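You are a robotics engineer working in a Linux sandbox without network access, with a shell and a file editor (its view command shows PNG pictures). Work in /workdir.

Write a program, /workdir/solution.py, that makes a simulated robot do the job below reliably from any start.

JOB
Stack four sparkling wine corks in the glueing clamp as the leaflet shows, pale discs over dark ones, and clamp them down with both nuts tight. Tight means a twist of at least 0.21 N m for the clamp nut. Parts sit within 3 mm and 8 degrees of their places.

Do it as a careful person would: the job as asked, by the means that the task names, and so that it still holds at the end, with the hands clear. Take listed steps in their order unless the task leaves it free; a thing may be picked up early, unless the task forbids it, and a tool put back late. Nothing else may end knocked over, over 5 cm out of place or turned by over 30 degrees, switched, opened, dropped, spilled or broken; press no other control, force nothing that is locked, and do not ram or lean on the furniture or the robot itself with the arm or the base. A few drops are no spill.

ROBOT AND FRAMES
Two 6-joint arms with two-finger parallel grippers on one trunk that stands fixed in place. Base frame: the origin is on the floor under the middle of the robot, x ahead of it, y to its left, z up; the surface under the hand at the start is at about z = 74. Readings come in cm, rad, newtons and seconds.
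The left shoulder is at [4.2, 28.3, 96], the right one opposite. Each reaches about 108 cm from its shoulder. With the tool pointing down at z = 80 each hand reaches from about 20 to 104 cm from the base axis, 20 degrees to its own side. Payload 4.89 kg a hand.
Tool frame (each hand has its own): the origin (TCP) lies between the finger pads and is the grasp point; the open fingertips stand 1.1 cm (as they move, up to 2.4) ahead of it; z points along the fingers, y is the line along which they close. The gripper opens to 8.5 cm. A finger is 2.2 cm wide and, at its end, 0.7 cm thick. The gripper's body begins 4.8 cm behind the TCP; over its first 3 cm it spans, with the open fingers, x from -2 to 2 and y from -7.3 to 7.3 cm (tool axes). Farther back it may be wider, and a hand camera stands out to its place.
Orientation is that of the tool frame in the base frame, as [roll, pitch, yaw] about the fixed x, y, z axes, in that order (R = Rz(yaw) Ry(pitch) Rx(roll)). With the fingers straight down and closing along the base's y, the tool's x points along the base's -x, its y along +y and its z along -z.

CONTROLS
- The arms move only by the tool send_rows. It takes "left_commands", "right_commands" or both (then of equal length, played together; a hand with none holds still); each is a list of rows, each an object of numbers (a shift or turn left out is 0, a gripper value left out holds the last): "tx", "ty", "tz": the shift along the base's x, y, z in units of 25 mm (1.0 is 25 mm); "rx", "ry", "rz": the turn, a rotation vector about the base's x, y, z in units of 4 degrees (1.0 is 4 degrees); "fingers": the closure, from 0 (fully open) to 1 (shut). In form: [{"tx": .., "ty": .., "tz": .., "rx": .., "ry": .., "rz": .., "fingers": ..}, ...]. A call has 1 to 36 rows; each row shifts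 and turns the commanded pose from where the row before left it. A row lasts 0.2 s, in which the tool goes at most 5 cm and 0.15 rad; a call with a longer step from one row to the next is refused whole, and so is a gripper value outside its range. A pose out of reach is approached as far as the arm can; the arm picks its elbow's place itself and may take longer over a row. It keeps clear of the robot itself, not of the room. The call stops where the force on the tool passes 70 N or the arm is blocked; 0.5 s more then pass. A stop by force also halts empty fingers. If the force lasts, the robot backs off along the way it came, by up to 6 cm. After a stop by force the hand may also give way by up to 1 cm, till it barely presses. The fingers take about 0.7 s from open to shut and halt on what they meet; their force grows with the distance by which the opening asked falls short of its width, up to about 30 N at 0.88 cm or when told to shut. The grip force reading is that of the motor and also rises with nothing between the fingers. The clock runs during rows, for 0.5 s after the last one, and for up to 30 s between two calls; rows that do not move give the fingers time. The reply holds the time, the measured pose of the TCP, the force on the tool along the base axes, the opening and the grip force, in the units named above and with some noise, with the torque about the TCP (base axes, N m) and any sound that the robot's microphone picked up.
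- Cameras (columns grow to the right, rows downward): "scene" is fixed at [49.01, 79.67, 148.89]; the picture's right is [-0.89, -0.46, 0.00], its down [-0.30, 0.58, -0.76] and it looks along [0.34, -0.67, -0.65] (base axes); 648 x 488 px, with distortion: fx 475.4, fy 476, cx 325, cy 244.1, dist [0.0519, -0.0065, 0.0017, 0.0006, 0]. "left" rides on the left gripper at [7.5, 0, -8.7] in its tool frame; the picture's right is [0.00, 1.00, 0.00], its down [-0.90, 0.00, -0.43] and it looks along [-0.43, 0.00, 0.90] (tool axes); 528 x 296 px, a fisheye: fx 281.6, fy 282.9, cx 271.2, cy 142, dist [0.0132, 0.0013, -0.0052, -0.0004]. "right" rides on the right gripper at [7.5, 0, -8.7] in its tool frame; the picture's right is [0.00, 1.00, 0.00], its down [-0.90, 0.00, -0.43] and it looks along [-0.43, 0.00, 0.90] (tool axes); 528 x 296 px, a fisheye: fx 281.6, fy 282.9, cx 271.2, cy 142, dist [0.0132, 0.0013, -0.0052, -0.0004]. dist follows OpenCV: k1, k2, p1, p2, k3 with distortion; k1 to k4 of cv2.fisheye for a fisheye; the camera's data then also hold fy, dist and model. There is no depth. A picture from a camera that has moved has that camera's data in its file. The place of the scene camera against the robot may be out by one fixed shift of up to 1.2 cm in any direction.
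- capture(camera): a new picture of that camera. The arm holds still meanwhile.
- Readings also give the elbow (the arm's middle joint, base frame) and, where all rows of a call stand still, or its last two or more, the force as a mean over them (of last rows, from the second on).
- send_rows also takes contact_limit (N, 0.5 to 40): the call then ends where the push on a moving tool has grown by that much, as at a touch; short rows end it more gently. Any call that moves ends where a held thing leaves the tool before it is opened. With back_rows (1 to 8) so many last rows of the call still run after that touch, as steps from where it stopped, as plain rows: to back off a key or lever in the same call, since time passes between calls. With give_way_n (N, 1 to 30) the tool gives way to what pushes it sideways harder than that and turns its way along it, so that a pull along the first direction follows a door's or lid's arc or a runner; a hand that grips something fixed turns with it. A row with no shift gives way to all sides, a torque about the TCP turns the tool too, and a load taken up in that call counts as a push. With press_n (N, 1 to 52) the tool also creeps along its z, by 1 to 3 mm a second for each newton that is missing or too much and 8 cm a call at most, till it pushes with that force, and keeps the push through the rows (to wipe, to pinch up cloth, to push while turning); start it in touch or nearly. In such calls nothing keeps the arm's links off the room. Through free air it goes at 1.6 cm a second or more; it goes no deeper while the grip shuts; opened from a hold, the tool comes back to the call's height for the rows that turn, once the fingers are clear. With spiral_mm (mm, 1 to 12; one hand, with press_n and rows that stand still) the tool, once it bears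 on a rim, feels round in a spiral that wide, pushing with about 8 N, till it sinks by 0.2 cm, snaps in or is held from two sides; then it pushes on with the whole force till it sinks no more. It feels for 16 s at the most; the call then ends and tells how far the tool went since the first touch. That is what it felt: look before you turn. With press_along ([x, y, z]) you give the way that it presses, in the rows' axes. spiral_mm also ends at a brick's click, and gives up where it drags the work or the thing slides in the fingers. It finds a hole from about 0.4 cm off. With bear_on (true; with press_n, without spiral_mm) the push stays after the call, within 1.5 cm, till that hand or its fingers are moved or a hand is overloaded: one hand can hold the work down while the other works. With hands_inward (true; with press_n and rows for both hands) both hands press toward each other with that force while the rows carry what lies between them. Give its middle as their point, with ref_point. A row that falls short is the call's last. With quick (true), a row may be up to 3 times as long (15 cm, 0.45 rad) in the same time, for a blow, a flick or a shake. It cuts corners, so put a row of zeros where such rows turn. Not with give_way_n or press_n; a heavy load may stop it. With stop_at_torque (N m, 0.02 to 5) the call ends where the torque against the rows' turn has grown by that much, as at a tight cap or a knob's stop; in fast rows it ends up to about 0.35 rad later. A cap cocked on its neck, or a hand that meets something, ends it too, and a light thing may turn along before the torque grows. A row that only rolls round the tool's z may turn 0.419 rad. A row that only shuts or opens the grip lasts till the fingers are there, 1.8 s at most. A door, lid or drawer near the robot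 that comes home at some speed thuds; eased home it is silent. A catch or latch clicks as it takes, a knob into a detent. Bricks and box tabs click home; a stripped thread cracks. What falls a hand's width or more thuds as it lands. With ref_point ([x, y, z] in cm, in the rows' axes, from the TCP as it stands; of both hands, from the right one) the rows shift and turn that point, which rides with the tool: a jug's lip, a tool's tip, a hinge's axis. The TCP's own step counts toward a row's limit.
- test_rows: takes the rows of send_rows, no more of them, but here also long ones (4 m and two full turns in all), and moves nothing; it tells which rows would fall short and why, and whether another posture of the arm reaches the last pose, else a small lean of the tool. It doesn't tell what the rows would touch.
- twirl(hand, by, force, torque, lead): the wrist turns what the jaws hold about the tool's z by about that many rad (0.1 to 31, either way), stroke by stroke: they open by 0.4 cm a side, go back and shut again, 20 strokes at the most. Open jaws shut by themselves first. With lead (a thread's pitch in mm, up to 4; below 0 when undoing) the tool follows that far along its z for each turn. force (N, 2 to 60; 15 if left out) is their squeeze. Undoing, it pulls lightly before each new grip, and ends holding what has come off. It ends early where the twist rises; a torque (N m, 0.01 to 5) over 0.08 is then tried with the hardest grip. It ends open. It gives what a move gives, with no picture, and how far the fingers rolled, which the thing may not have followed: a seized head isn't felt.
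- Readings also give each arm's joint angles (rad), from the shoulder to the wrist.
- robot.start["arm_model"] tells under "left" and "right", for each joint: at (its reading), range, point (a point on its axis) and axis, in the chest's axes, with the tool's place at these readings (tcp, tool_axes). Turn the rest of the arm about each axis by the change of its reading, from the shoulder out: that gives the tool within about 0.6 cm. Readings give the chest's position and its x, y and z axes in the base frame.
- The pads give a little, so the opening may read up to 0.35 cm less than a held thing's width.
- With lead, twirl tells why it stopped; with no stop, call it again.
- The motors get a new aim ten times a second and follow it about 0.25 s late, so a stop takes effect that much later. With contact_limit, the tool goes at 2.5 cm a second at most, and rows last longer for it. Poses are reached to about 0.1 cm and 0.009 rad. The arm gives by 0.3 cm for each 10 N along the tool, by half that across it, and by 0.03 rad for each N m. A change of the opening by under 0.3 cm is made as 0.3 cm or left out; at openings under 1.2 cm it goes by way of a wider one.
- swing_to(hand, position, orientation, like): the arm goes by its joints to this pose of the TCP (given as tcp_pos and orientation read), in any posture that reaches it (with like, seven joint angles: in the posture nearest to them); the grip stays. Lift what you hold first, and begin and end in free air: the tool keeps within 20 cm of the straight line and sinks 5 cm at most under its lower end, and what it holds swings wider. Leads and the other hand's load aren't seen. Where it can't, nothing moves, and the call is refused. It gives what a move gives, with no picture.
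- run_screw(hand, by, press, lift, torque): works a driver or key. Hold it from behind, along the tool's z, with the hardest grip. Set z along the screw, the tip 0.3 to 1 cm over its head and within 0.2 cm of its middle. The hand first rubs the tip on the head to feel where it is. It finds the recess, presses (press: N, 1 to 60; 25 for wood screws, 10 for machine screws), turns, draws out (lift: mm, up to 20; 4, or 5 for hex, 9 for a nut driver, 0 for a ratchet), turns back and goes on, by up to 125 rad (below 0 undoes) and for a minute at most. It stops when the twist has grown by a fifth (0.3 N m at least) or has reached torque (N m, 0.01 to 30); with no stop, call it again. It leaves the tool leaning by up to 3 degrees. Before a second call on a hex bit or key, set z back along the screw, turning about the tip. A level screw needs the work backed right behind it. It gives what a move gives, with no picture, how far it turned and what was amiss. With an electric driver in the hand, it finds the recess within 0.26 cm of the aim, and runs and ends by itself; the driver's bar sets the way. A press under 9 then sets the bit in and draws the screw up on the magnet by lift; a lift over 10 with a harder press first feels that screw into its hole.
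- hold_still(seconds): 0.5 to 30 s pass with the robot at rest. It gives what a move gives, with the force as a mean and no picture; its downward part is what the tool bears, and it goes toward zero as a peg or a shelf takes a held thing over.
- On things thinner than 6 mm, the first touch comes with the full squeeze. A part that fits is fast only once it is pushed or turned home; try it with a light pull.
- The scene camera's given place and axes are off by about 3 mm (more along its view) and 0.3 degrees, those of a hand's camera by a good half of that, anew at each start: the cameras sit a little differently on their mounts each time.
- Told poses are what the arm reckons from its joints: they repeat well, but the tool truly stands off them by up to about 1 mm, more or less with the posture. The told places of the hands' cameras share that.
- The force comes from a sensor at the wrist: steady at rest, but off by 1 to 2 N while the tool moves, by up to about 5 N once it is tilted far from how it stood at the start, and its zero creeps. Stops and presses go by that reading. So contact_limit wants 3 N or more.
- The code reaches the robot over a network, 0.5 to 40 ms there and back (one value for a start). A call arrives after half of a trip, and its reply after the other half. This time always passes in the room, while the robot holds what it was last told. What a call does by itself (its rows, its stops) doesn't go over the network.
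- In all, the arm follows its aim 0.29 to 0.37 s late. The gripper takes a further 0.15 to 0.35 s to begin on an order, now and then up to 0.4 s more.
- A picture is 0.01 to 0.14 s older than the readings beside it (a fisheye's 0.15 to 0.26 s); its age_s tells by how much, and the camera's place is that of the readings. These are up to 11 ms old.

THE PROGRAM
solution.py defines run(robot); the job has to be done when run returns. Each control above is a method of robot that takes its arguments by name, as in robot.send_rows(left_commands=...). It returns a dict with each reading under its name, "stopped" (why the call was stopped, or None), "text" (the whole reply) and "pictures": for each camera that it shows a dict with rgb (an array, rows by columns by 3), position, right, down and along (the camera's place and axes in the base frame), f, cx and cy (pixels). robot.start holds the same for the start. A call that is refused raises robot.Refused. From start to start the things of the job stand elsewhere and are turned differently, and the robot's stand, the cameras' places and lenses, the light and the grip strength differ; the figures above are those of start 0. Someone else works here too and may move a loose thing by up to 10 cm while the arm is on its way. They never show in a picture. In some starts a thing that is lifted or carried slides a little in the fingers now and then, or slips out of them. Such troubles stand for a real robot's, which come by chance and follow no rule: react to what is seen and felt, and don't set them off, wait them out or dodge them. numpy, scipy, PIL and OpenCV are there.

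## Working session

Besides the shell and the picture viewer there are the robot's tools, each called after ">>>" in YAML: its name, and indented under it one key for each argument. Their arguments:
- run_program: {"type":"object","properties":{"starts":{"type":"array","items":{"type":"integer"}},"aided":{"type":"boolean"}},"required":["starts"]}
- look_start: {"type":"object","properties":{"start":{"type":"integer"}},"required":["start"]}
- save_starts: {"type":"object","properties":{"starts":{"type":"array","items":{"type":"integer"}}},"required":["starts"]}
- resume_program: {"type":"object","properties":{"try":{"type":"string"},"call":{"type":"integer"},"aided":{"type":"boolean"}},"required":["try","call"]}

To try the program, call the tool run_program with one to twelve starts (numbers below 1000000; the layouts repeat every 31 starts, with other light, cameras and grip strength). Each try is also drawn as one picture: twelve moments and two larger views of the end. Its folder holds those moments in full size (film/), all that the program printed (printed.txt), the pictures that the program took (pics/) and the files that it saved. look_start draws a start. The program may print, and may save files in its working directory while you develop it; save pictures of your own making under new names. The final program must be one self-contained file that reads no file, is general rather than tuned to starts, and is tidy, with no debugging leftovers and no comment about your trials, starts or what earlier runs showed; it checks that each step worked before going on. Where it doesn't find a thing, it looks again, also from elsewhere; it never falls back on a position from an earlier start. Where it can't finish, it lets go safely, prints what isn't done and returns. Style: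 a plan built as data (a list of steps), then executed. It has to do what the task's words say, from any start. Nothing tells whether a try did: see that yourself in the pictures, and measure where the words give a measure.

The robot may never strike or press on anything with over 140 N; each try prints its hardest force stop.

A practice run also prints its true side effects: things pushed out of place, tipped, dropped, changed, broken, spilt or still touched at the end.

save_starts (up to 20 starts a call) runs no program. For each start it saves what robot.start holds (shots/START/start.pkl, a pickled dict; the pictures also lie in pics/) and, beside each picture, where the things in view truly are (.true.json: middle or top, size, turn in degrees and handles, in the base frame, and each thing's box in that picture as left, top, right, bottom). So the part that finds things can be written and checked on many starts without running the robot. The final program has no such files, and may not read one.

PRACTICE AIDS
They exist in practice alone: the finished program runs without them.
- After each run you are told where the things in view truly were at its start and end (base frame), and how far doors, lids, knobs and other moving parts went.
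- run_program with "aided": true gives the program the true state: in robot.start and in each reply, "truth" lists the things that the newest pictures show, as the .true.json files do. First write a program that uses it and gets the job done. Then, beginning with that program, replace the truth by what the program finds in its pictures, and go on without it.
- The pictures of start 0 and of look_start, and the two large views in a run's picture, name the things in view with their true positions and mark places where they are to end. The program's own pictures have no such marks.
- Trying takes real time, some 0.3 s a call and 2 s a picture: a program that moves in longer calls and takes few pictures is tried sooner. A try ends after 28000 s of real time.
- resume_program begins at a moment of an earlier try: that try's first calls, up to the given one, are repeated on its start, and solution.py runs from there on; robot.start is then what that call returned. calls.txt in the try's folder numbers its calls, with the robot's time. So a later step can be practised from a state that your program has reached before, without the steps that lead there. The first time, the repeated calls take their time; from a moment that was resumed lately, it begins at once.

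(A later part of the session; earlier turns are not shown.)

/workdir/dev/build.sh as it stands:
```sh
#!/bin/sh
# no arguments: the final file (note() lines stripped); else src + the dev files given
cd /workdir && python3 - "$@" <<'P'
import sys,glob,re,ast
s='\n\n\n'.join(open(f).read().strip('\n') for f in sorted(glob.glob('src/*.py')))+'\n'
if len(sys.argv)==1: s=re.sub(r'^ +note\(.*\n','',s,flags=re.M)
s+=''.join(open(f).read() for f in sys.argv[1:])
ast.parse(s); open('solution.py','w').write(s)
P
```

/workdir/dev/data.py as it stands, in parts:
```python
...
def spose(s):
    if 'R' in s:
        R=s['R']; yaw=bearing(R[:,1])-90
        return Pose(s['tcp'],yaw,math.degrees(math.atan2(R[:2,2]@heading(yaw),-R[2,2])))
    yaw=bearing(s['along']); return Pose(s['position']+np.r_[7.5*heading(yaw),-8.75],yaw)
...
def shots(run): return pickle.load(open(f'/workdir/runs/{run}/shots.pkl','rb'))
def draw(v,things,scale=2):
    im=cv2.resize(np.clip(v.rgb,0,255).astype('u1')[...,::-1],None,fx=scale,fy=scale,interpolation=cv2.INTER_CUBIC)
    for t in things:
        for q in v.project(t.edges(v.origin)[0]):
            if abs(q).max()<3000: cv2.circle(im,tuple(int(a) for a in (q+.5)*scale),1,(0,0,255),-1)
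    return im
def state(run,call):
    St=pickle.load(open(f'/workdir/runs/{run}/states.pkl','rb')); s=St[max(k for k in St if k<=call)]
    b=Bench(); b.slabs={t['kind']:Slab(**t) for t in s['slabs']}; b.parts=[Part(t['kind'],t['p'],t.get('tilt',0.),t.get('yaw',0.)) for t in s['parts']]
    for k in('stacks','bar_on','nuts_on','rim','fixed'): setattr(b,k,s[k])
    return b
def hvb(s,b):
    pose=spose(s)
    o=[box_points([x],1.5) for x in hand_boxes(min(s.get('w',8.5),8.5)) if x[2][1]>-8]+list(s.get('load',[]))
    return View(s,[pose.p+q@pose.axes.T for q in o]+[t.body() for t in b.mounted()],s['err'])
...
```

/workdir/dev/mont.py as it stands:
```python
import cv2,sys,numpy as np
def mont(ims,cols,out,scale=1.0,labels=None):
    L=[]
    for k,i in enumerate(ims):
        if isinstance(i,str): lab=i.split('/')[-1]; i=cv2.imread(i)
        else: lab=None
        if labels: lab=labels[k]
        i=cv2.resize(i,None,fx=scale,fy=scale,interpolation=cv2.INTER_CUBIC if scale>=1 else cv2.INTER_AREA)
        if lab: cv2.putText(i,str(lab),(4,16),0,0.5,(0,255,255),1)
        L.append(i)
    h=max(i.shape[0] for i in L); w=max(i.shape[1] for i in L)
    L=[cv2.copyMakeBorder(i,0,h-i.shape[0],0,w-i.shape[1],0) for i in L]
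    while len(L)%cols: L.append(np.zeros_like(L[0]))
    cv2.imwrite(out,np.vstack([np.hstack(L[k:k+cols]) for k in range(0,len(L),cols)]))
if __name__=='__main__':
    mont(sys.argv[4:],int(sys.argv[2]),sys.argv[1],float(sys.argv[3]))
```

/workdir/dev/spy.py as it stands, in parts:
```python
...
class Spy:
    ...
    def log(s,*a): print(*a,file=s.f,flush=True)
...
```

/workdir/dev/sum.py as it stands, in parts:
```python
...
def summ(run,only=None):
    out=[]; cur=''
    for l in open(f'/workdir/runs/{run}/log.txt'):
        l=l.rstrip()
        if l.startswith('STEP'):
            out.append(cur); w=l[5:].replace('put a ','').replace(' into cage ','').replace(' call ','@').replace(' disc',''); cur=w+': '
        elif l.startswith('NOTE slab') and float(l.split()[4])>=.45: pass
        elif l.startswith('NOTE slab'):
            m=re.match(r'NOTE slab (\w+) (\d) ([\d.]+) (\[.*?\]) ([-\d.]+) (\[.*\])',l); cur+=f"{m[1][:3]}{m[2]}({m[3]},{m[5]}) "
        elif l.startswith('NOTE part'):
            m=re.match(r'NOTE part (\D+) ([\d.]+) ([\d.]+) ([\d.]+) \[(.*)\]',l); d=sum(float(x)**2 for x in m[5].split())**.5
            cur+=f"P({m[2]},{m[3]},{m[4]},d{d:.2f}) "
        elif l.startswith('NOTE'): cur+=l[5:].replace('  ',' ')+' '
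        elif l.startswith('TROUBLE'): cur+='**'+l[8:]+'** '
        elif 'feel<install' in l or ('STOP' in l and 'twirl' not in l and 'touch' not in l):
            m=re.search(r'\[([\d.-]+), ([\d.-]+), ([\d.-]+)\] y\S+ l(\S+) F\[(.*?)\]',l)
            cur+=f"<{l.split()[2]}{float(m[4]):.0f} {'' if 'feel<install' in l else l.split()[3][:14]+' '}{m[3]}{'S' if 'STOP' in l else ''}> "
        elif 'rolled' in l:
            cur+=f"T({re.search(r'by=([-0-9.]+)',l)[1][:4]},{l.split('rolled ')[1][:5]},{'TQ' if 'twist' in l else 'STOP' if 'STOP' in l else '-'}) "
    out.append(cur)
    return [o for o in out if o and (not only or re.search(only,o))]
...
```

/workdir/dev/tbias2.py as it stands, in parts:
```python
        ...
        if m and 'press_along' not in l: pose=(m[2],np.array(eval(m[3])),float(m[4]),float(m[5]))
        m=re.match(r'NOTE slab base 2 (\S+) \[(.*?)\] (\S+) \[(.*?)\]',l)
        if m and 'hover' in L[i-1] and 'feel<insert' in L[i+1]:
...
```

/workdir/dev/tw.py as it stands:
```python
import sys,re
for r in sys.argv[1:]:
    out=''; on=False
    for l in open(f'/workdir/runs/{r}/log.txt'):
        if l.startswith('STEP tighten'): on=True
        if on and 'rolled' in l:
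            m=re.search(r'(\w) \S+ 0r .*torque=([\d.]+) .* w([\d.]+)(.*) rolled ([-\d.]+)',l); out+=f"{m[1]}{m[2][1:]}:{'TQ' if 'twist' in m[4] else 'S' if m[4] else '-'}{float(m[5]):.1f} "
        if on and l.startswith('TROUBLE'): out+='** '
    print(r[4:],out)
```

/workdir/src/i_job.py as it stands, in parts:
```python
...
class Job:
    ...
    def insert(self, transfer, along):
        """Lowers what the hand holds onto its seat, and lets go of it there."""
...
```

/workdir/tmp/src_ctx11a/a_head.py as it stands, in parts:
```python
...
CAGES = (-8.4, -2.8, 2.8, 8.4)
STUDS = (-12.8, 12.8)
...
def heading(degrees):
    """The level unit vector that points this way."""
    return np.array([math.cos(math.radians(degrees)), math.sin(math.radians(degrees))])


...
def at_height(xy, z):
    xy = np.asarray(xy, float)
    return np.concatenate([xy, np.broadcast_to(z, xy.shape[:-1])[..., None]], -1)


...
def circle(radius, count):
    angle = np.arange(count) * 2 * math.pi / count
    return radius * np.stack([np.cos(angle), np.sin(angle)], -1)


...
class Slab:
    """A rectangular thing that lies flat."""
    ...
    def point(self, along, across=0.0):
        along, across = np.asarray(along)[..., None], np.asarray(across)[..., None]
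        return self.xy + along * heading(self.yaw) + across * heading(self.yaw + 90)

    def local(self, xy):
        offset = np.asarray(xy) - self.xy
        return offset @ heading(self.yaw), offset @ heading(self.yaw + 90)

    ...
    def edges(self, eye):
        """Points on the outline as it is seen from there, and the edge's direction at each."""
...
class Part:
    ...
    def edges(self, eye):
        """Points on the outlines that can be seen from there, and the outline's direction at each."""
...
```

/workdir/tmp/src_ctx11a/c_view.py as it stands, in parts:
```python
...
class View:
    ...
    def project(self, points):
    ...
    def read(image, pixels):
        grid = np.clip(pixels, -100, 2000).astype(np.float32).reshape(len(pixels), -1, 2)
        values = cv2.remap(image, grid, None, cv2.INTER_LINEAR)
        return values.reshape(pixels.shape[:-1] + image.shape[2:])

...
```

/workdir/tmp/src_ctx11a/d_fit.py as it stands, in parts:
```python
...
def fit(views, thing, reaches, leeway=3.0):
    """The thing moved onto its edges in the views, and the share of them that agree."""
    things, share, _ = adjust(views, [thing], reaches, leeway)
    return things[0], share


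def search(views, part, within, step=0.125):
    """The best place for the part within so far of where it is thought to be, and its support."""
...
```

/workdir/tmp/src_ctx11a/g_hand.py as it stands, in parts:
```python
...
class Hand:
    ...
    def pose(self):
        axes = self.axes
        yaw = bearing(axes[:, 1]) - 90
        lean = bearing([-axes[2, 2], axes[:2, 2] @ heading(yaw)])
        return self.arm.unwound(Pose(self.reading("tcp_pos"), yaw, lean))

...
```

```bash
cd /workdir; python3 dev/tins2.py 043; python3 dev/tw.py $(ls runs | grep ^043); grep -n -B8 -A3 "TROUBLE the base is not" runs/043_start154/log.txt | cut -c1-200; grep -n -B6 -A3 "TROUBLE the part slipped" runs/043_start140/log.txt | cut -c1-220
```

```text
('bar', 0) n 7 spiral 0 miss 0
('bar', 10) n 2 spiral 2 miss 0 mean [-0.13 -0.12 -1.45] sd [0.12 0.01 0.44]
('bar', 20) n 1 spiral 0 miss 0
('bar', 27) n 1 spiral 1 miss 0 mean [-0.07 -0.14 -2.86] sd [0. 0. 0.]
('bar', 34) n 1 spiral 0 miss 0
('body', -10) n 3 spiral 2 miss 0 mean [-0.02  0.03 -3.05] sd [0.01 0.06 2.25]
('body', 0) n 41 spiral 17 miss 0 mean [-0.03  0.05 -4.02] sd [0.09 0.16 1.85]
('body', 10) n 2 spiral 0 miss 0
('body', 20) n 2 spiral 2 miss 0 mean [ 0.01 -0.   -4.15] sd [0.02 0.06 1.13]
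('disc', -20) n 2 spiral 1 miss 0 mean [ 0.02 -0.06 -1.55] sd [0. 0. 0.]
('disc', -10) n 4 spiral 1 miss 0 mean [ 0.02 -0.11 -0.75] sd [0. 0. 0.]
('disc', 0) n 45 spiral 16 miss 0 mean [ 0.02  0.02 -0.74] sd [0.13 0.06 0.36]
('disc', 10) n 32 spiral 9 miss 0 mean [-0.    0.   -0.97] sd [0.03 0.05 0.33]
('disc', 20) n 12 spiral 3 miss 0 mean [ 0.03 -0.02 -1.15] sd [0.06 0.08 0.43]
('disc', 27) n 1 spiral 0 miss 0
('nut', 0) n 16 spiral 3 miss 0 mean [-0.08  0.03 -0.53] sd [0.02 0.04 0.08]
('nut', 10) n 3 spiral 1 miss 0 mean [-0.1  -0.07 -0.43] sd [0. 0. 0.]
('nut', 20) n 3 spiral 1 miss 0 mean [-0.05 -0.06 -0.35] sd [0. 0. 0.]
('nut', 41) n 1 spiral 0 miss 0
('nut', 44) n 1 spiral 1 miss 0 mean [-0.11  0.04 -0.74] sd [0. 0. 0.]
('pad', -20) n 2 spiral 0 miss 0
('pad', -10) n 2 spiral 0 miss 0
('pad', 0) n 15 spiral 2 miss 0 mean [-0.02 -0.08 -0.55] sd [0.01 0.15 0.02]
('pad', 10) n 11 spiral 2 miss 0 mean [-0.12 -0.01 -0.69] sd [0.11 0.03 0.13]
('pad', 20) n 7 spiral 0 miss 0
('pad', 27) n 5 spiral 2 miss 0 mean [-0.17 -0.01 -0.86] sd [0.03 0.05 0.09]
('pad', 34) n 5 spiral 1 miss 0 mean [-0.03  0.   -0.64] sd [0. 0. 0.]
('pad', 47) n 1 spiral 0 miss 0
start124 l.3:TQ1.7 l.3:TQ0.0 l.3:TQ0.0 l.3:TQ0.1 
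start135 r.3:-2.5 l.3:-2.5 r.3:-2.5 l.3:-2.5 r.3:-2.5 l.3:-2.5 r.3:-2.5 l.3:-2.5 r.27:TQ0.3 l.27:-2.5 r.27:TQ0.8 l.25:-2.5 r.27:-2.5 l.25:TQ0.3 r.25:-2.5 l.25:TQ0.1 
start137 r.3:TQ0.5 l.3:TQ0.0 r.3:TQ0.1 l.3:TQ1.4 
start138 l.3:-2.5 l.3:TQ0.5 l.3:-2.5 l.3:TQ0.3 l.3:TQ0.4 l.3:TQ0.3 l.3:TQ0.0 
start140 r.3:-2.5 l.3:TQ0.1 r.3:TQ1.5 l.3:TQ0.1 r.3:TQ0.0 l.3:TQ0.0 
start141 r.3:-2.5 l.3:-2.5 r.3:-2.5 l.3:TQ0.0 r.3:TQ0.0 l.3:TQ0.5 r.3:TQ0.3 l.3:TQ0.0 
start142 r.3:-2.5 l.3:TQ0.0 r.3:-2.5 l.3:TQ0.0 r.3:TQ0.5 l.3:TQ0.3 r.3:TQ0.2 
start143 r.3:-2.5 l.3:TQ0.8 r.3:-2.5 l.3:TQ0.0 r.3:-2.5 l.3:-2.5 r.3:-2.5 l.3:-2.5 r.27:TQ0.1 l.3:-2.5 r.27:TQ0.1 l.3:-2.5 
start147 l.3:-2.5 l.3:-2.5 l.3:TQ0.1 l.3:-2.5 l.3:TQ0.1 l.3:TQ0.2 l.3:TQ0.0 l.3:TQ0.0 
start148 r.3:TQ1.8 l.3:TQ1.1 r.3:TQ0.0 l.3:TQ0.0 
start153 l.3:TQ0.7 l.3:TQ0.2 l.3:TQ0.0 l.3:-2.5 l.3:TQ0.0 l.3:TQ0.2 
start154 l.3:TQ1.4 l.3:TQ0.1 l.3:TQ0.3 l.3:TQ1.0 
180-  #144 shot 40 right look<part_below<take<fetch
181-NOTE part dark disc 0.71 1.0 0.9 [0.09 0.06]
182-  #145 t305.7 r feel<take<fetch<install 15r contact_limit=6.0 [77.98, -24.79, 77.63] y0.4 l20.1 F[0.4, 0.4, -0.2] g0.1 w4.16
183-  #146 t307.6 r grip<hold<take<fetch 1r  [77.98, -24.79, 77.65] y0.3 l20.1 F[-0.2, 0.1, -0.3] g32.5 w3.05
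184-  #147 t309.0 r move<take<fetch<install 4r  [77.88, -24.83, 83.67] y-0.3 l19.7 F[0.7, 0.3, -0.9] g32.7 w3.05
185-  #148 t313.3 r move<travel<go<hover 18r  [76.31, 22.48, 84.42] y2.0 l20.1 F[0.1, 0.1, -0.4] g32.8 w3.05
186-  #149 shot 41 right look<slab_seen<slab_below<hover
187-NOTE slab base 2 0.06 [80.43 23.14] 2.02 [0.55 0.01]
188:TROUBLE the base is not where it was
189-  #150 t314.4 r lift<let_go<recover<perform 2r  [76.36, 22.47, 91.51] y2.0 l20.0 F[0.6, 0.6, -1.2] g33.0 w3.05
190-  #151 t315.6 r move<lift<let_go<recover 3r  [76.24, 22.47, 91.62] y2.0 l20.1 F[0.4, 0.3, -1.4] g32.8 w3.05
191-  #152 t319.1 r move<travel<go<set_down 14r  [77.94, -24.81, 83.69] y0.0 l20.1 F[0.1, -0.1, -0.8] g32.8 w3.05
61-NOTE slab base 2 0.75 [97.11  9.63] 100.13 [-0.19 -0.07]
62-  #49 t116.6 r feel<bring_within_reach<perform<perform_ 20r contact_limit=6.0 [98.71, -3.12, 80.94] y15.1 l29.9 F[-1.4, -0.4, 0.8] g0.1 w1.92
63-  #50 t117.8 l grip<bring_within_reach<perform<perform_ 1r  [94.65, 22.25, 80.97] y-4.2 l11.9 F[0.2, -3.0, -0.4] g27.0 w0.79
64-  #51 t119.2 r grip<bring_within_reach<perform<perform_ 1r  [98.7, -3.1, 80.94] y15.0 l29.9 F[-2.4, 0.9, 0.9] g26.7 w0.77
65-  #52 t122.6 l slide<bring_within_reach<perform<perform_ 19r  [91.79, 20.11, 80.68] y-13.1 l11.7 F[0.6, -0.1, -0.5] g26.8 w0.77 STOP stopped in row 12 (right hand): the held thing left the tool
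66-  #52 t122.6 r slide<bring_within_reach<perform<perform_ 19r  [91.71, -6.27, 80.96] y5.5 l30.1 F[-0.8, -0.3, 0.2] g19.5 w0.0 STOP stopped in row 12 (right hand): the held thing left the tool
67:TROUBLE the part slipped out of the fingers
68-  #53 t123.9 l grip<release<let_go<recover 1r  [91.78, 20.12, 80.69] y-13.1 l11.7 F[0.6, 0.3, -0.6] g0.3 w1.85
69-  #54 t125.1 l lift<let_go<recover<perform 3r  [91.8, 20.1, 91.6] y-13.1 l11.9 F[0.4, -0.4, -0.8] g0.0 w1.85
70-  #55 t126.4 l move<lift<let_go<recover 3r  [91.82, 20.09, 91.49] y-13.0 l11.5 F[0.1, -0.3, -0.2] g0.3 w1.85
```

```bash
cd /workdir && sed -n 95,187p runs/043_start154/log.txt | grep -v "shot \|NOTE part\|<take" | cut -c1-210; grep -n "NOTE slab base 1" runs/043_start154/log.txt
```

```text
  #83 t182.8 l move<travel<go<hover 11r  [88.03, 22.74, 86.32] y2.2 l0.0 F[0.2, 0.5, -0.6] g33.0 w3.08
NOTE slab base 2 1.0 [79.64 22.52] 1.91 [ 0. -0.]
  #85 t187.1 l feel<insert<install<perform 18r contact_limit=6.0 [88.05, 22.8, 79.28] y1.7 l-0.0 F[0.7, 0.1, -0.3] g32.6 w3.08
  #86 t188.3 l grip<release<insert<install 1r  [88.05, 22.79, 79.28] y1.7 l-0.0 F[0.3, 0.1, -0.5] g0.1 w4.24
  #87 t189.8 l move<rise<insert<install 4r  [88.06, 22.78, 86.51] y1.7 l-0.0 F[0.2, 0.5, -1.9] g0.2 w4.24
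STEP put a body into cage 2 call 87
  #93 t201.7 l move<travel<go<hover 9r  [82.47, 22.65, 86.32] y1.6 l-0.2 F[0.6, 1.3, -1.3] g32.5 w3.08
NOTE slab base 2 1.0 [79.64 22.45] 1.98 [ 0.   -0.07]
  #95 t206.0 l feel<insert<install<perform 18r contact_limit=6.0 [82.47, 22.6, 79.31] y2.1 l0.3 F[-0.1, 0.6, -1.1] g32.8 w3.08
  #96 t207.2 l grip<release<insert<install 1r  [82.47, 22.6, 79.31] y2.1 l0.3 F[0.4, 1.0, -0.9] g0.3 w4.24
  #97 t208.7 l move<rise<insert<install 4r  [82.45, 22.57, 86.46] y2.1 l0.3 F[0.3, 0.7, -1.2] g0.1 w4.24
STEP put a body into cage 3 call 97
  #103 t220.7 l move<travel<go<hover 9r  [76.81, 22.42, 86.28] y2.3 l-0.2 F[-0.5, 0.0, -0.3] g32.5 w3.08
NOTE slab base 2 1.0 [79.64 22.45] 2.05 [ 0.   -0.07]
  #105 t224.9 l feel<insert<install<perform 18r contact_limit=6.0 [76.92, 22.39, 79.22] y1.8 l0.3 F[0.0, 0.2, -0.9] g33.1 w3.08
  #106 t226.2 l grip<release<insert<install 1r  [76.92, 22.39, 79.22] y1.8 l0.3 F[-0.1, 0.6, -0.8] g0.0 w4.24
  #107 t227.6 l move<rise<insert<install 4r  [76.89, 22.38, 86.46] y1.8 l0.4 F[0.1, 0.2, -0.1] g0.0 w4.24
STEP put a body into cage 4 call 107
  #113 t238.8 l move<travel<go<hover 7r  [71.27, 22.22, 86.34] y2.0 l0.0 F[0.4, 0.5, -1.7] g32.9 w3.08
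NOTE slab base 2 1.0 [79.72 22.47] 2.11 [ 0.08 -0.06]
  #115 t240.7 l feel<insert<install<perform 18r contact_limit=6.0 [71.33, 22.14, 84.39] y2.0 l-0.1 F[-0.2, 1.8, -0.3] g32.4 w3.08 STOP stopped in row 7 (left hand): the force on the tool changed 
  #116 t246.0 l work_in<insert<install<perform 3r press_n=8.0 press_along=[0.0, 0.0, -1.0] spiral_mm=3.5 [71.3, 22.17, 79.18] y2.0 l-0.1 F[0.5, 0.5, 0.5] g32.8 w3.08 STOP stopped in row 3 (left hand): it sank a
  #117 t247.2 l grip<release<insert<install 1r  [71.3, 22.17, 79.17] y2.0 l-0.1 F[0.7, 0.1, -0.6] g0.1 w4.24
  #118 t248.7 l move<rise<insert<install 4r  [71.3, 22.16, 86.38] y2.0 l-0.1 F[0.6, 0.4, -1.2] g0.2 w4.24
STEP put a dark disc into cage 1 call 118
  #124 t262.8 l move<travel<go<hover 16r  [87.76, 22.78, 84.4] y2.0 l9.9 F[0.1, 0.5, -0.8] g32.8 w3.05
NOTE slab base 2 1.0 [79.64 22.45] 1.94 [ 0.   -0.07]
  #126 t265.4 l feel<insert<install<perform 9r contact_limit=6.0 [87.82, 22.81, 81.24] y2.0 l10.0 F[0.7, 1.6, -0.3] g32.6 w3.05 STOP stopped in row 9 (left hand): the force on the tool changed 
  #127 t266.7 l grip<release<insert<install 1r  [87.8, 22.71, 81.2] y2.0 l10.0 F[-0.3, 1.2, -1.4] g0.1 w4.21
  #128 t267.9 l move<rise<insert<install 3r  [87.8, 22.71, 84.85] y2.0 l9.9 F[0.0, 0.7, -1.1] g0.0 w4.21
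STEP put a dark disc into cage 2 call 128
  #134 t282.4 l move<travel<go<hover 17r  [82.18, 22.69, 84.36] y1.9 l10.2 F[-0.2, 1.0, -0.5] g32.6 w3.05
NOTE slab base 2 1.0 [79.64 22.42] 2.03 [ 0.  -0.1]
  #136 t284.4 l feel<insert<install<perform 9r contact_limit=6.0 [82.35, 22.58, 82.57] y2.1 l10.4 F[2.2, 3.1, -0.5] g32.6 w3.05 STOP stopped in row 7 (left hand): the force on the tool changed 
  #137 t287.5 l work_in<insert<install<perform 3r press_n=8.0 press_along=[0.0, 0.0, -1.0] spiral_mm=3.5 [82.43, 22.56, 81.22] y2.1 l9.6 F[0.2, 0.6, 1.0] g32.8 w3.05 STOP stopped in row 3 (left hand): it sank a
  #138 t288.7 l grip<release<insert<install 1r  [82.4, 22.57, 81.12] y2.1 l9.6 F[0.7, 0.6, -0.5] g0.0 w4.13
  #139 t289.9 l move<rise<insert<install 3r  [82.42, 22.58, 84.76] y2.1 l9.6 F[-0.2, 0.4, -1.8] g0.1 w4.13
STEP put a dark disc into cage 3 call 139
  #140 t293.8 l move<travel<go<sight 15r  [42.05, 45.97, 102.02] y0.1 l-0.0 F[-0.2, 0.5, -0.7] g0.1 w4.13
  #141 t298.3 r move<travel<go<sight 19r  [79.9, 13.76, 86.18] y92.1 l25.0 F[1.4, -0.5, 0.9] g0.1 w8.53
NOTE slab base 1 0.78 [79.89 23.13] 1.89 [0.25 0.61]
  #148 t313.3 r move<travel<go<hover 18r  [76.31, 22.48, 84.42] y2.0 l20.1 F[0.1, 0.1, -0.4] g32.8 w3.05
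NOTE slab base 2 0.06 [80.43 23.14] 2.02 [0.55 0.01]
48:NOTE slab base 1 0.91 [84.88 21.77] -1.09 [-0.38  0.23]
52:NOTE slab base 1 0.77 [85.16 21.91] -1.27 [0.28 0.13]
94:NOTE slab base 1 0.94 [79.64 22.52] 1.94 [-0.    0.02]
178:NOTE slab base 1 0.78 [79.89 23.13] 1.89 [0.25 0.61]
221:NOTE slab base 1 0.96 [79.67 22.5 ] 1.99 [0.03 0.01]
243:NOTE slab base 1 0.72 [79.89 22.87] 1.03 [0.22 0.37]
428:NOTE slab base 1 0.75 [79.85 22.95] 1.71 [-0.04  0.07]
451:NOTE slab base 1 0.95 [79.58 22.46] 2.62 [-0.27 -0.49]
```

```bash
cd /workdir && grep -n "calibrated" runs/043_start154/log.txt; sed -n 176,178p runs/043_start154/log.txt | cut -c1-150; sed -n 240,262p runs/043_start154/log.txt | cut -c1-190; cat dev/data.py | head -60
```

```text
31:NOTE calibrated left 0.83 [ 0.   -0.08 -0.02 -0.   -0.   -0.  ]
42:NOTE calibrated right 0.77 [-0.07  0.08  0.16 -0.    0.    0.  ]
  #141 t298.3 r move<travel<go<sight 19r  [79.9, 13.76, 86.18] y92.1 l25.0 F[1.4, -0.5, 0.9] g0.1 w8.53
  #142 shot 39 right look<slab_seen<sight<sight_base
NOTE slab base 1 0.78 [79.89 23.13] 1.89 [0.25 0.61]
  #195 t403.1 l move<travel<go<sight 14r  [42.11, 45.91, 101.88] y0.2 l-0.2 F[0.4, 0.6, -0.4] g0.0 w5.51
  #196 t407.6 r move<travel<go<sight 19r  [80.0, 13.74, 86.08] y92.0 l24.7 F[1.4, 0.2, 0.7] g0.1 w8.53
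  #197 shot 55 right look<slab_seen<sight<sight_base
NOTE slab base 1 0.72 [79.89 22.87] 1.03 [0.22 0.37]
  #198 t411.7 r move<travel<go<take 17r  [78.02, -30.17, 83.71] y-19.9 l20.3 F[0.1, -0.2, -0.1] g0.1 w4.08
  #199 shot 56 right look<part_below<take<fetch
NOTE part dark disc 0.7 1.0 0.77 [-0.04  0.09]
  #200 t415.2 r feel<take<fetch<install 14r contact_limit=6.0 [77.89, -30.06, 77.71] y-20.0 l20.0 F[0.0, 0.2, -0.3] g0.0 w4.08
  #201 t416.4 r grip<hold<take<fetch 1r  [77.89, -30.06, 77.71] y-20.0 l20.0 F[0.2, 0.5, -0.1] g33.2 w3.05
  #202 t417.8 r move<take<fetch<install 4r  [77.95, -30.12, 83.67] y-20.0 l19.9 F[0.2, 0.0, -1.0] g33.0 w3.05
  #203 t422.6 r move<travel<go<hover 20r  [76.29, 22.39, 84.45] y1.7 l20.1 F[0.2, 0.3, -0.5] g32.8 w3.05
  #204 shot 57 right look<slab_seen<slab_below<hover
NOTE slab base 2 1.0 [80.23 22.5 ] 2.02 [ 0.35 -0.37]
  #205 t425.3 r feel<insert<install<perform 9r contact_limit=6.0 [76.44, 22.38, 81.34] y1.1 l20.3 F[0.4, -0.4, 0.7] g32.7 w3.05 STOP stopped in row 9 (right hand): the force on the tool chan
  #206 t426.5 r grip<release<insert<install 1r  [76.44, 22.38, 81.33] y1.1 l20.3 F[0.9, -0.2, -0.2] g0.0 w4.13
  #207 t427.8 r move<rise<insert<install 3r  [76.5, 22.36, 84.9] y1.2 l20.1 F[0.6, 0.3, -1.2] g0.1 w4.13
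STEP put a dark disc into cage 4 call 207
  #208 t431.3 r move<travel<go<take 14r  [78.03, -24.82, 83.54] y0.3 l10.0 F[0.3, 0.5, -0.5] g0.0 w4.13
  #209 shot 58 right look<part_below<take<fetch
NOTE part dark disc 0.75 1.0 0.8 [0.01 0.01]
  #210 t434.8 r feel<take<fetch<install 14r contact_limit=6.0 [78.12, -24.78, 77.62] y-0.1 l10.0 F[0.7, 0.1, 0.1] g0.1 w4.13
  #211 t436.0 r grip<hold<take<fetch 1r  [78.12, -24.78, 77.64] y-0.1 l10.0 F[0.1, 0.3, 0.6] g33.7 w3.05
  #212 t437.4 r move<take<fetch<install 4r  [78.08, -24.81, 83.63] y-0.1 l10.0 F[0.6, 0.1, -0.9] g32.5 w3.05
import sys; sys.path.insert(0,'/workdir/dev'); sys.path.insert(0,'/workdir')
from solution import *
from mont import mont
import pickle,glob,json,time
np.set_printoptions(precision=2,suppress=True,linewidth=180)
KIND={'cork body':'body','dark cork disc':'dark disc','pale cork disc':'pale disc','press pad':'pad','clamp nut':'nut'}
def spose(s):
    if 'R' in s:
        R=s['R']; yaw=bearing(R[:,1])-90
        return Pose(s['tcp'],yaw,math.degrees(math.atan2(R[:2,2]@heading(yaw),-R[2,2])))
    yaw=bearing(s['along']); return Pose(s['position']+np.r_[7.5*heading(yaw),-8.75],yaw)
def hv(s,err=np.zeros(6)):
    pose=spose(s)
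    o=[box_points([b],1.5) for b in hand_boxes(min(s.get('w',8.5),8.5)) if b[2][1]>-8]+list(s.get('load',[]))
    return View(s,[pose.p+q@pose.axes.T for q in o],err)
def tparts(truth): return [Part(KIND[t['name']],np.array([*t['centre'][:2],t['foot_top_z'][0]])) for t in truth if t['name'] in KIND and t['tilt']<3]
def shots(run): return pickle.load(open(f'/workdir/runs/{run}/shots.pkl','rb'))
def draw(v,things,scale=2):
    im=cv2.resize(np.clip(v.rgb,0,255).astype('u1')[...,::-1],None,fx=scale,fy=scale,interpolation=cv2.INTER_CUBIC)
    for t in things:
        for q in v.project(t.edges(v.origin)[0]):
            if abs(q).max()<3000: cv2.circle(im,tuple(int(a) for a in (q+.5)*scale),1,(0,0,255),-1)
    return im
def state(run,call):
    St=pickle.load(open(f'/workdir/runs/{run}/states.pkl','rb')); s=St[max(k for k in St if k<=call)]
    b=Bench(); b.slabs={t['kind']:Slab(**t) for t in s['slabs']}; b.parts=[Part(t['kind'],t['p'],t.get('tilt',0.),t.get('yaw',0.)) for t in s['parts']]
    for k in('stacks','bar_on','nuts_on','rim','fixed'): setattr(b,k,s[k])
    return b
def hvb(s,b):
    pose=spose(s)
    o=[box_points([x],1.5) for x in hand_boxes(min(s.get('w',8.5),8.5)) if x[2][1]>-8]+list(s.get('load',[]))
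    return View(s,[pose.p+q@pose.axes.T for q in o]+[t.body() for t in b.mounted()],s['err'])
def masked(v,things,scale=2):
    im=draw(v,things,scale); m=cv2.resize(v.clear,None,fx=scale,fy=scale)<.5; im[m]=im[m]//2+np.array([0,0,60],'u1'); return im
```

```bash
cd /workdir && cat > tmp/v1.py <<'EOF'
import sys; sys.path.insert(0,'/workdir/dev')
from data import *
run='043_start154'; S=shots(run); b=state(run,141); ims=[]
for i,est in((39,(79.89,23.13,1.89)),(55,(79.89,22.87,1.03))):
    v=hvb(S[i],b); print(S[i]['err'].round(4))
    im=draw(v,[Slab('base',np.array(est[:2]),est[2])],2)
    for q in v.project(Slab('base',np.array([79.62,22.4]),2.0).edges(v.origin)[0]): cv2.circle(im,tuple(int(a) for a in (q+.5)*2),1,(0,255,255),-1)
    ims.append(im[60:500])
cv2.imwrite('/workdir/tmp/v.png',np.vstack(ims))
EOF
python3 tmp/v1.py
```

```text
[-0.07  0.08  0.16 -0.    0.    0.  ]
[-0.07  0.08  0.16 -0.    0.    0.  ]
```

View /workdir/tmp/v.png

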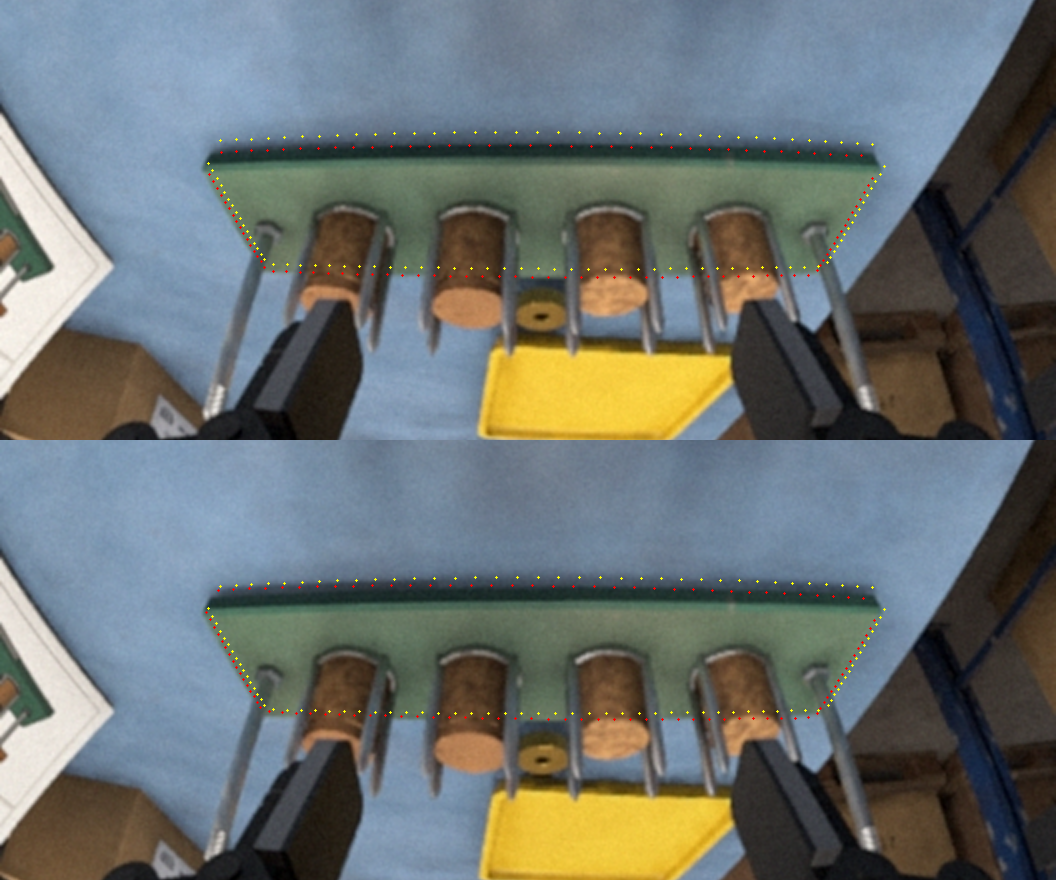

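```bash
cd /workdir && cat > tmp/v1.py <<'EOF'
import sys; sys.path.insert(0,'/workdir/dev')
from data import *
run='043_start154'; S=shots(run); b=state(run,141); ims=[]
L=open(f'/workdir/runs/{run}/log.txt').read().split('\n')
idx=[int(l.split()[2]) for l in L if 'shot' in l and 'slab_seen<sight<sight_base' in l]; print(idx,[S[i]['cam'] for i in idx])
T=Slab('base',np.array([79.62,22.4]),2.0)
for i in (39,idx[4]):
    v=hvb(S[i],b); print(S[i]['cam'],S[i]['err'].tolist(),S[i]['age_s'] if 'age_s' in S[i] else None,S[i]['tcp'],S[i]['position'])
    im=draw(v,[],2)
    P=[at_height(T.point(np.linspace(-15,15,30),s*4),z) for s in(-1,1) for z in(74,75)]
    P+=[at_height(np.repeat(T.point(a)[None],12,0),np.linspace(75,85,12)) for a in STUDS]
    P+=[at_height(T.point(a+s*1.56,t*.98)[None],81.2) for a in CAGES for s in(-1,1) for t in(-1,1)]
    for q in v.project(np.concatenate(P)): cv2.circle(im,tuple(int(a) for a in (q+.5)*2),1,(0,255,255),-1)
    ims.append(im[60:500])
cv2.imwrite('/workdir/tmp/v.png',np.vstack(ims))
EOF
python3 tmp/v1.py
```

```text
[15, 16, 26, 39, 52, 55, 80, 84] ['left', 'right', 'left', 'right', 'left', 'right', 'right', 'left']
right [-0.06711833656535575, 0.07568103875624678, 0.15992447129628462, -0.00010291457138998189, 0.0023492787708803494, 0.0016012967799382014] 0.22 [79.9  13.76 86.18] [80.38  3.33 91.03]
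left [0.0004913520455364342, -0.07974354109702904, -0.016486847414980067, -0.004696150336858318, -0.0027965672089439175, -0.0029585958469581703] 0.241 [79.78 19.26 88.84] [80.02 11.66 97.58]
```

View /workdir/tmp/v.png

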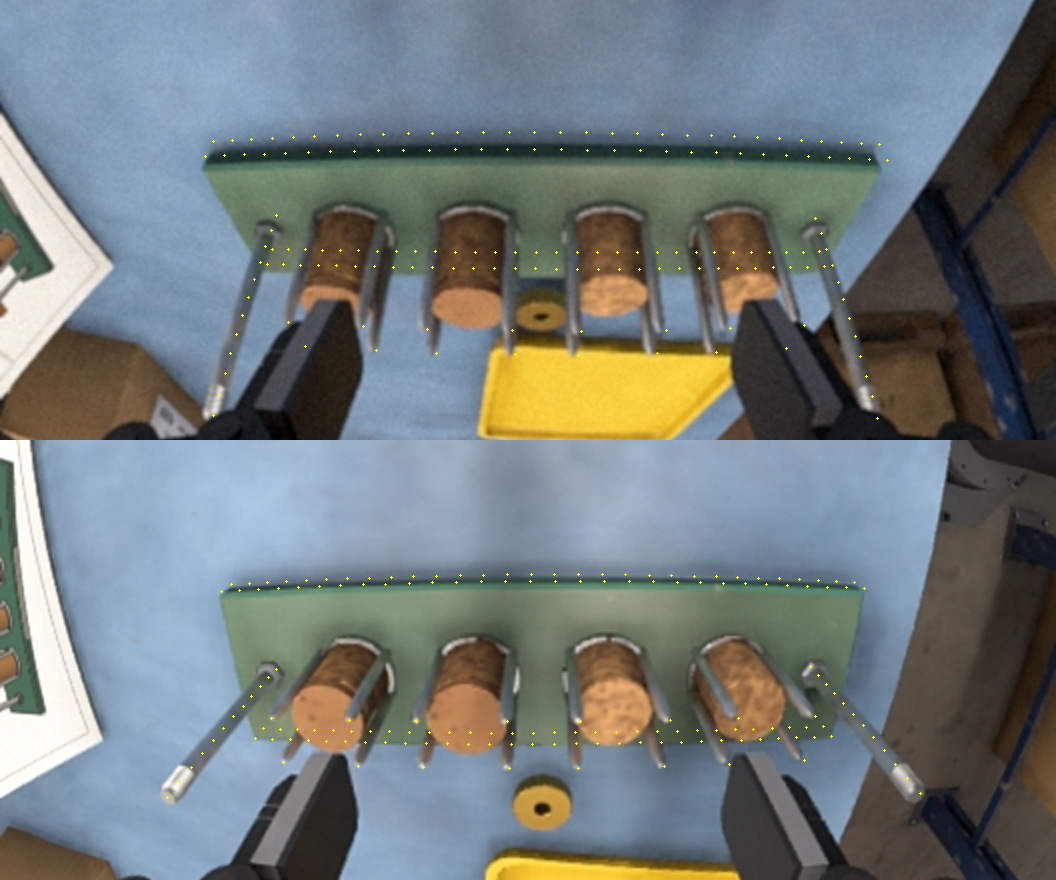

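```bash
cd /workdir && cat > dev/tbias4.py <<'EOF'
"""side look's error away from the camera, judged by the close looks' correction"""
import sys,re,glob,json,numpy as np,collections
H=lambda a:np.array([np.cos(np.radians(a)),np.sin(np.radians(a))])
R=collections.defaultdict(list); big=[]; low=[]
for pre in sys.argv[1:]:
  for f in sorted(glob.glob(f'/workdir/runs/{pre}*/log.txt')):
    L=open(f).read().split('\n'); pose=None; side={}; cal={}; D=collections.defaultdict(list)
    for i,l in enumerate(L):
        m=re.search(r'#(\d+) t\S+ (\w) .*?\[(.*?)\] y(\S+) l(\S+) F\[',l)
        if m and 'press_along' not in l: pose=(m[2],tuple(eval(m[3])),float(m[4]),float(m[5]))
        m=re.match(r'NOTE slab base (\d) (\S+) \[(.*?)\] (\S+) \[(.*?)\]',l)
        if m:
            if m[1]=='1': side[pose[0]]=pose
            elif pose[0] in side:
                s=side[pose[0]]; d=np.array(m[5].split(),float); v=H(float(m[4])+90); v=v*np.sign(v@H(s[2]))
                if float(m[2])>0.5: D[s].append(-d@v)
                else: low.append((f.split('/')[-2],i,m[2],m[5],L[i-1].split()[-1]))
    for s,d in D.items():
        R[s[0],round(s[3])//6*6].append(np.mean(d))
        if abs(np.mean(d))>0.33: big.append((f.split('/')[-2],s,np.round(np.mean(d),2)))
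for k in sorted(R): print(k,len(R[k]),np.round([np.mean(R[k]),np.std(R[k]),np.min(R[k]),np.max(R[k])],2))
for b in big: print(*b)
print('low shares'); 
for b in low: print(*b)
EOF
python3 dev/tbias4.py 034 042 043 029 030 032
```

```text
('l', 0) 363 [ 0.11  0.08 -0.15  0.37]
('l', 12) 10 [0.16 0.06 0.06 0.25]
('r', 0) 63 [ 0.11  0.07 -0.11  0.25]
('r', 12) 83 [ 0.25  0.09 -0.14  0.45]
('r', 24) 28 [0.24 0.12 0.02 0.46]
034_start100 ('r', (80.2, 18.79, 86.13), -13.5, 24.9) 0.46
034_start101 ('r', (76.29, 11.24, 87.78), 0.4, 11.8) 0.36
034_start101 ('r', (76.17, 11.21, 87.86), 0.6, 11.9) 0.33
034_start106 ('r', (77.0, 10.05, 87.88), 0.1, 11.9) 0.37
034_start111 ('r', (78.46, 14.58, 86.15), -33.8, 25.0) 0.45
042_start1022 ('r', (84.7, 13.12, 86.13), 89.1, 24.9) 0.44
042_start1022 ('r', (79.41, 15.71, 87.69), 88.7, 12.1) 0.34
042_start117 ('r', (82.72, 7.74, 87.8), -5.2, 11.9) 0.45
042_start117 ('r', (82.68, 7.73, 87.73), -5.0, 11.9) 0.43
043_start137 ('r', (77.05, 9.94, 87.85), -0.3, 11.9) 0.34
043_start138 ('r', (75.15, 13.41, 87.77), 10.5, 12.0) 0.34
043_start148 ('r', (81.99, 8.52, 87.75), -6.5, 12.0) 0.37
043_start154 ('r', (80.0, 13.74, 86.08), 92.0, 24.7) 0.38
043_start154 ('r', (80.01, 14.1, 86.09), 90.9, 25.2) 0.43
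029_start54 ('l', (90.66, 16.57, 88.7), -127.7, 0.1) 0.37
029_start55 ('r', (82.23, 6.55, 87.91), -2.6, 12.1) 0.42
029_start55 ('r', (82.26, 6.47, 87.77), -2.5, 12.1) 0.36
029_start59 ('r', (84.72, 10.57, 86.18), 90.7, 24.9) 0.39
030_start64 ('r', (80.09, 18.01, 86.11), -11.5, 25.1) 0.44
032_start70 ('r', (76.35, 10.96, 87.8), 0.4, 11.9) 0.43
032_start75 ('r', (77.07, 9.96, 87.81), -0.0, 12.1) 0.35
032_start88 ('r', (78.43, 11.97, 87.79), 0.5, 12.1) 0.35
low shares
043_start154 186 0.06 0.55 0.01 look<slab_seen<slab_below<hover
030_start64 975 0.45 0.03 0.18 look<slab_seen<slab_below<hover
032_start75 915 0.5 -0.18  0.04 look<slab_seen<slab_below<hover
```

```bash
cd /workdir && sh dev/build.sh /dev/null && cat > dev/treach.py <<'EOF'
"""capture range of the close look at the base"""
import sys,re; sys.path.insert(0,'/workdir/dev')
from data import *
import collections
OPT=[(6,3,2),(10,5,3,2),(14,6,3,2)]; OFF=(0,0.3,-0.3,0.6,-0.6,0.9,-0.9)
ok=collections.defaultdict(lambda:[0,0,0]); rng=np.random.default_rng(0)
for run in sys.argv[1:]:
    S=shots(run); L=open(f'/workdir/runs/{run}/log.txt').read().split('\n')
    for i,l in enumerate(L):
        m=re.match(r'NOTE slab base 2 (\S+) \[(.*?)\] (\S+) \[(.*?)\]',l)
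        if not m or float(m[1])<0.6 or rng.random()>0.3: continue
        n=int(L[i-1].split()[2]); v=hvb(S[n],state(run,S[n]['n'])); ref=Slab('base',np.array(m[2].split(),float),float(m[3]))
        along=float(np.clip(ref.local(S[n]['tcp'][:2])[0],-12.8,12.8))
        for o in OPT:
            for off in OFF:
                s,share=fit([v],replace(ref,xy=ref.point(0,off)),o,0.15)
                e=abs(ref.local(s.point(along))[1]); k=ok[o,abs(off)]; k[0 if share>=0.3 and e<0.1 else 1 if share<0.3 else 2]+=1
print('reaches off: right / noticed / wrong')
for k in sorted(ok): print(k,ok[k])
EOF
time python3 dev/treach.py 043_start154 043_start135 043_start140 043_start143 042_start117 042_start1022 042_start1047 042_start1071 042_start1082 042_start1058
```

```text
reaches off: right / noticed / wrong
((6, 3, 2), 0) [127, 0, 0]
((6, 3, 2), 0.3) [254, 0, 0]
((6, 3, 2), 0.6) [139, 98, 17]
((6, 3, 2), 0.9) [2, 168, 84]
((10, 5, 3, 2), 0) [127, 0, 0]
((10, 5, 3, 2), 0.3) [254, 0, 0]
((10, 5, 3, 2), 0.6) [254, 0, 0]
((10, 5, 3, 2), 0.9) [169, 74, 11]
((14, 6, 3, 2), 0) [127, 0, 0]
((14, 6, 3, 2), 0.3) [254, 0, 0]
((14, 6, 3, 2), 0.6) [254, 0, 0]
((14, 6, 3, 2), 0.9) [254, 0, 0]
real	0m31.103s
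user	0m30.667s
sys	0m0.391s
```

```bash
cd /workdir && cat > dev/treach2.py <<'EOF'
"""old against new reaches on every close look"""
import sys,re; sys.path.insert(0,'/workdir/dev')
from data import *
import collections
D=collections.defaultdict(list)
for run in sys.argv[1:]:
    S=shots(run); L=open(f'/workdir/runs/{run}/log.txt').read().split('\n'); yaw={}
    for i,l in enumerate(L):
        m=re.match(r'NOTE slab (\w+) (\d) (\S+) \[(.*?)\] (\S+) \[(.*?)\]',l)
        if not m: continue
        n=int(L[i-1].split()[2])
        if m[2]=='1': yaw[m[1],S[n]['cam']]=float(m[5]); continue
        v=hvb(S[n],state(run,S[n]['n'])); ref=Slab(m[1],np.array(m[4].split(),float)-np.array(m[6].split(),float),yaw[m[1],S[n]['cam']])
        along=float(np.clip(ref.local(S[n]['tcp'][:2])[0],-12.8,12.8)); trust=0.5*abs(heading(spose(S[n]).yaw-ref.yaw)[1])
        (a,sa),(b,sb)=(fit([v],ref,o,0.15) for o in((6,3,2),(14,6,3,2)))
        d=(np.array(ref.local(b.point(along)))-ref.local(a.point(along)))*[trust,1]
        D[m[1]].append([*d,sb-sa])
        if abs(d).max()>0.07 or sb<sa-0.15: print(run,n,m[1],S[n]['name'],'trust %.2f'%trust,d,round(sa,2),round(sb,2),'along',np.round([ref.local(x.point(along))[0]-along for x in(a,b)],2))
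for k in D: print(k,len(D[k]),np.mean(D[k],0),np.std(D[k],0))
EOF
time python3 dev/treach2.py $(ls runs | grep "^04[23]") | tail -70
```

```text
043_start154 41 base look<slab_seen<slab_below<hover trust 0.00 [-0.   -0.64] 0.03 1.0 along [0.52 0.36]
043_start154 86 base look<slab_seen<slab_below<hover trust 0.03 [ 0.01 -0.12] 1.0 0.2 along [0.1  0.62]
base 1089 [ 0. -0.  0.] [0.   0.02 0.04]
bar 29 [-0. -0.  0.] [0. 0. 0.]
real	0m34.684s
user	0m33.496s
sys	0m0.922s
```

```bash
cd /workdir && cat > dev/treach3.py <<'EOF'
"""best of several reaches against the single one, on side looks and close looks"""
import sys,re; sys.path.insert(0,'/workdir/dev')
from data import *
import collections
D=collections.defaultdict(list)
for run in sys.argv[1:]:
    S=shots(run); L=open(f'/workdir/runs/{run}/log.txt').read().split('\n'); yaw={}
    for i,l in enumerate(L):
        m=re.match(r'NOTE slab (\w+) (\d) (\S+) \[(.*?)\] (\S+) \[(.*?)\]',l)
        if not m: continue
        n=int(L[i-1].split()[2]); b=state(run,S[n]['n']); v=hvb(S[n],b); xy=np.array(m[4].split(),float)-np.array(m[6].split(),float)
        if m[2]=='1':
            y=yaw.get(m[1],float(m[5])); y=y if abs(y-float(m[5]))<2 else float(m[5])
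            yaw[m[1]]=yaw[m[1],S[n]['cam']]=float(m[5]); ref=Slab(m[1],xy,y); old=(10,5,3,2); lee=3.
        else: ref=Slab(m[1],xy,yaw[m[1],S[n]['cam']]); old=(6,3,2); lee=.15
        a,sa=fit([v],ref,old,lee); c,sc=max((fit([v],ref,o,lee) for o in((6,3,2),(14,6,3,2))),key=lambda p:p[1])
        d=np.array([*a.local(c.xy),c.yaw-a.yaw]); D[m[1],m[2]].append([*d,sc-sa])
        if (abs(d)>[0.1 if lee>1 else 9,0.1,0.2]).any(): print(run,n,m[1],m[2],S[n]['cam'],d,round(sa,2),round(sc,2),c.xy,round(c.yaw,2))
for k in D: print(k,len(D[k]),np.mean(D[k],0),np.std(D[k],0))
EOF
time python3 dev/treach3.py $(ls runs | grep "^04[23]\|^034") | tail -70
```

```text
034_start102 55 base 2 left [-0.21  0.17  0.11] 0.78 0.87 [78.63  9.03] 23.94
043_start154 41 base 2 right [-0.16 -0.62  0.25] 0.03 1.0 [80.26 22.51] 2.03
('base', '1') 194 [-0. -0. -0.  0.] [0.   0.   0.01 0.01]
('base', '2') 1640 [-0. -0.  0.  0.] [0.02 0.02 0.01 0.02]
('bar', '1') 42 [-0. -0.  0.  0.] [0.   0.   0.   0.03]
('bar', '2') 42 [0. 0. 0. 0.] [0. 0. 0. 0.]
real	1m16.991s
user	1m14.370s
sys	0m1.461s
```

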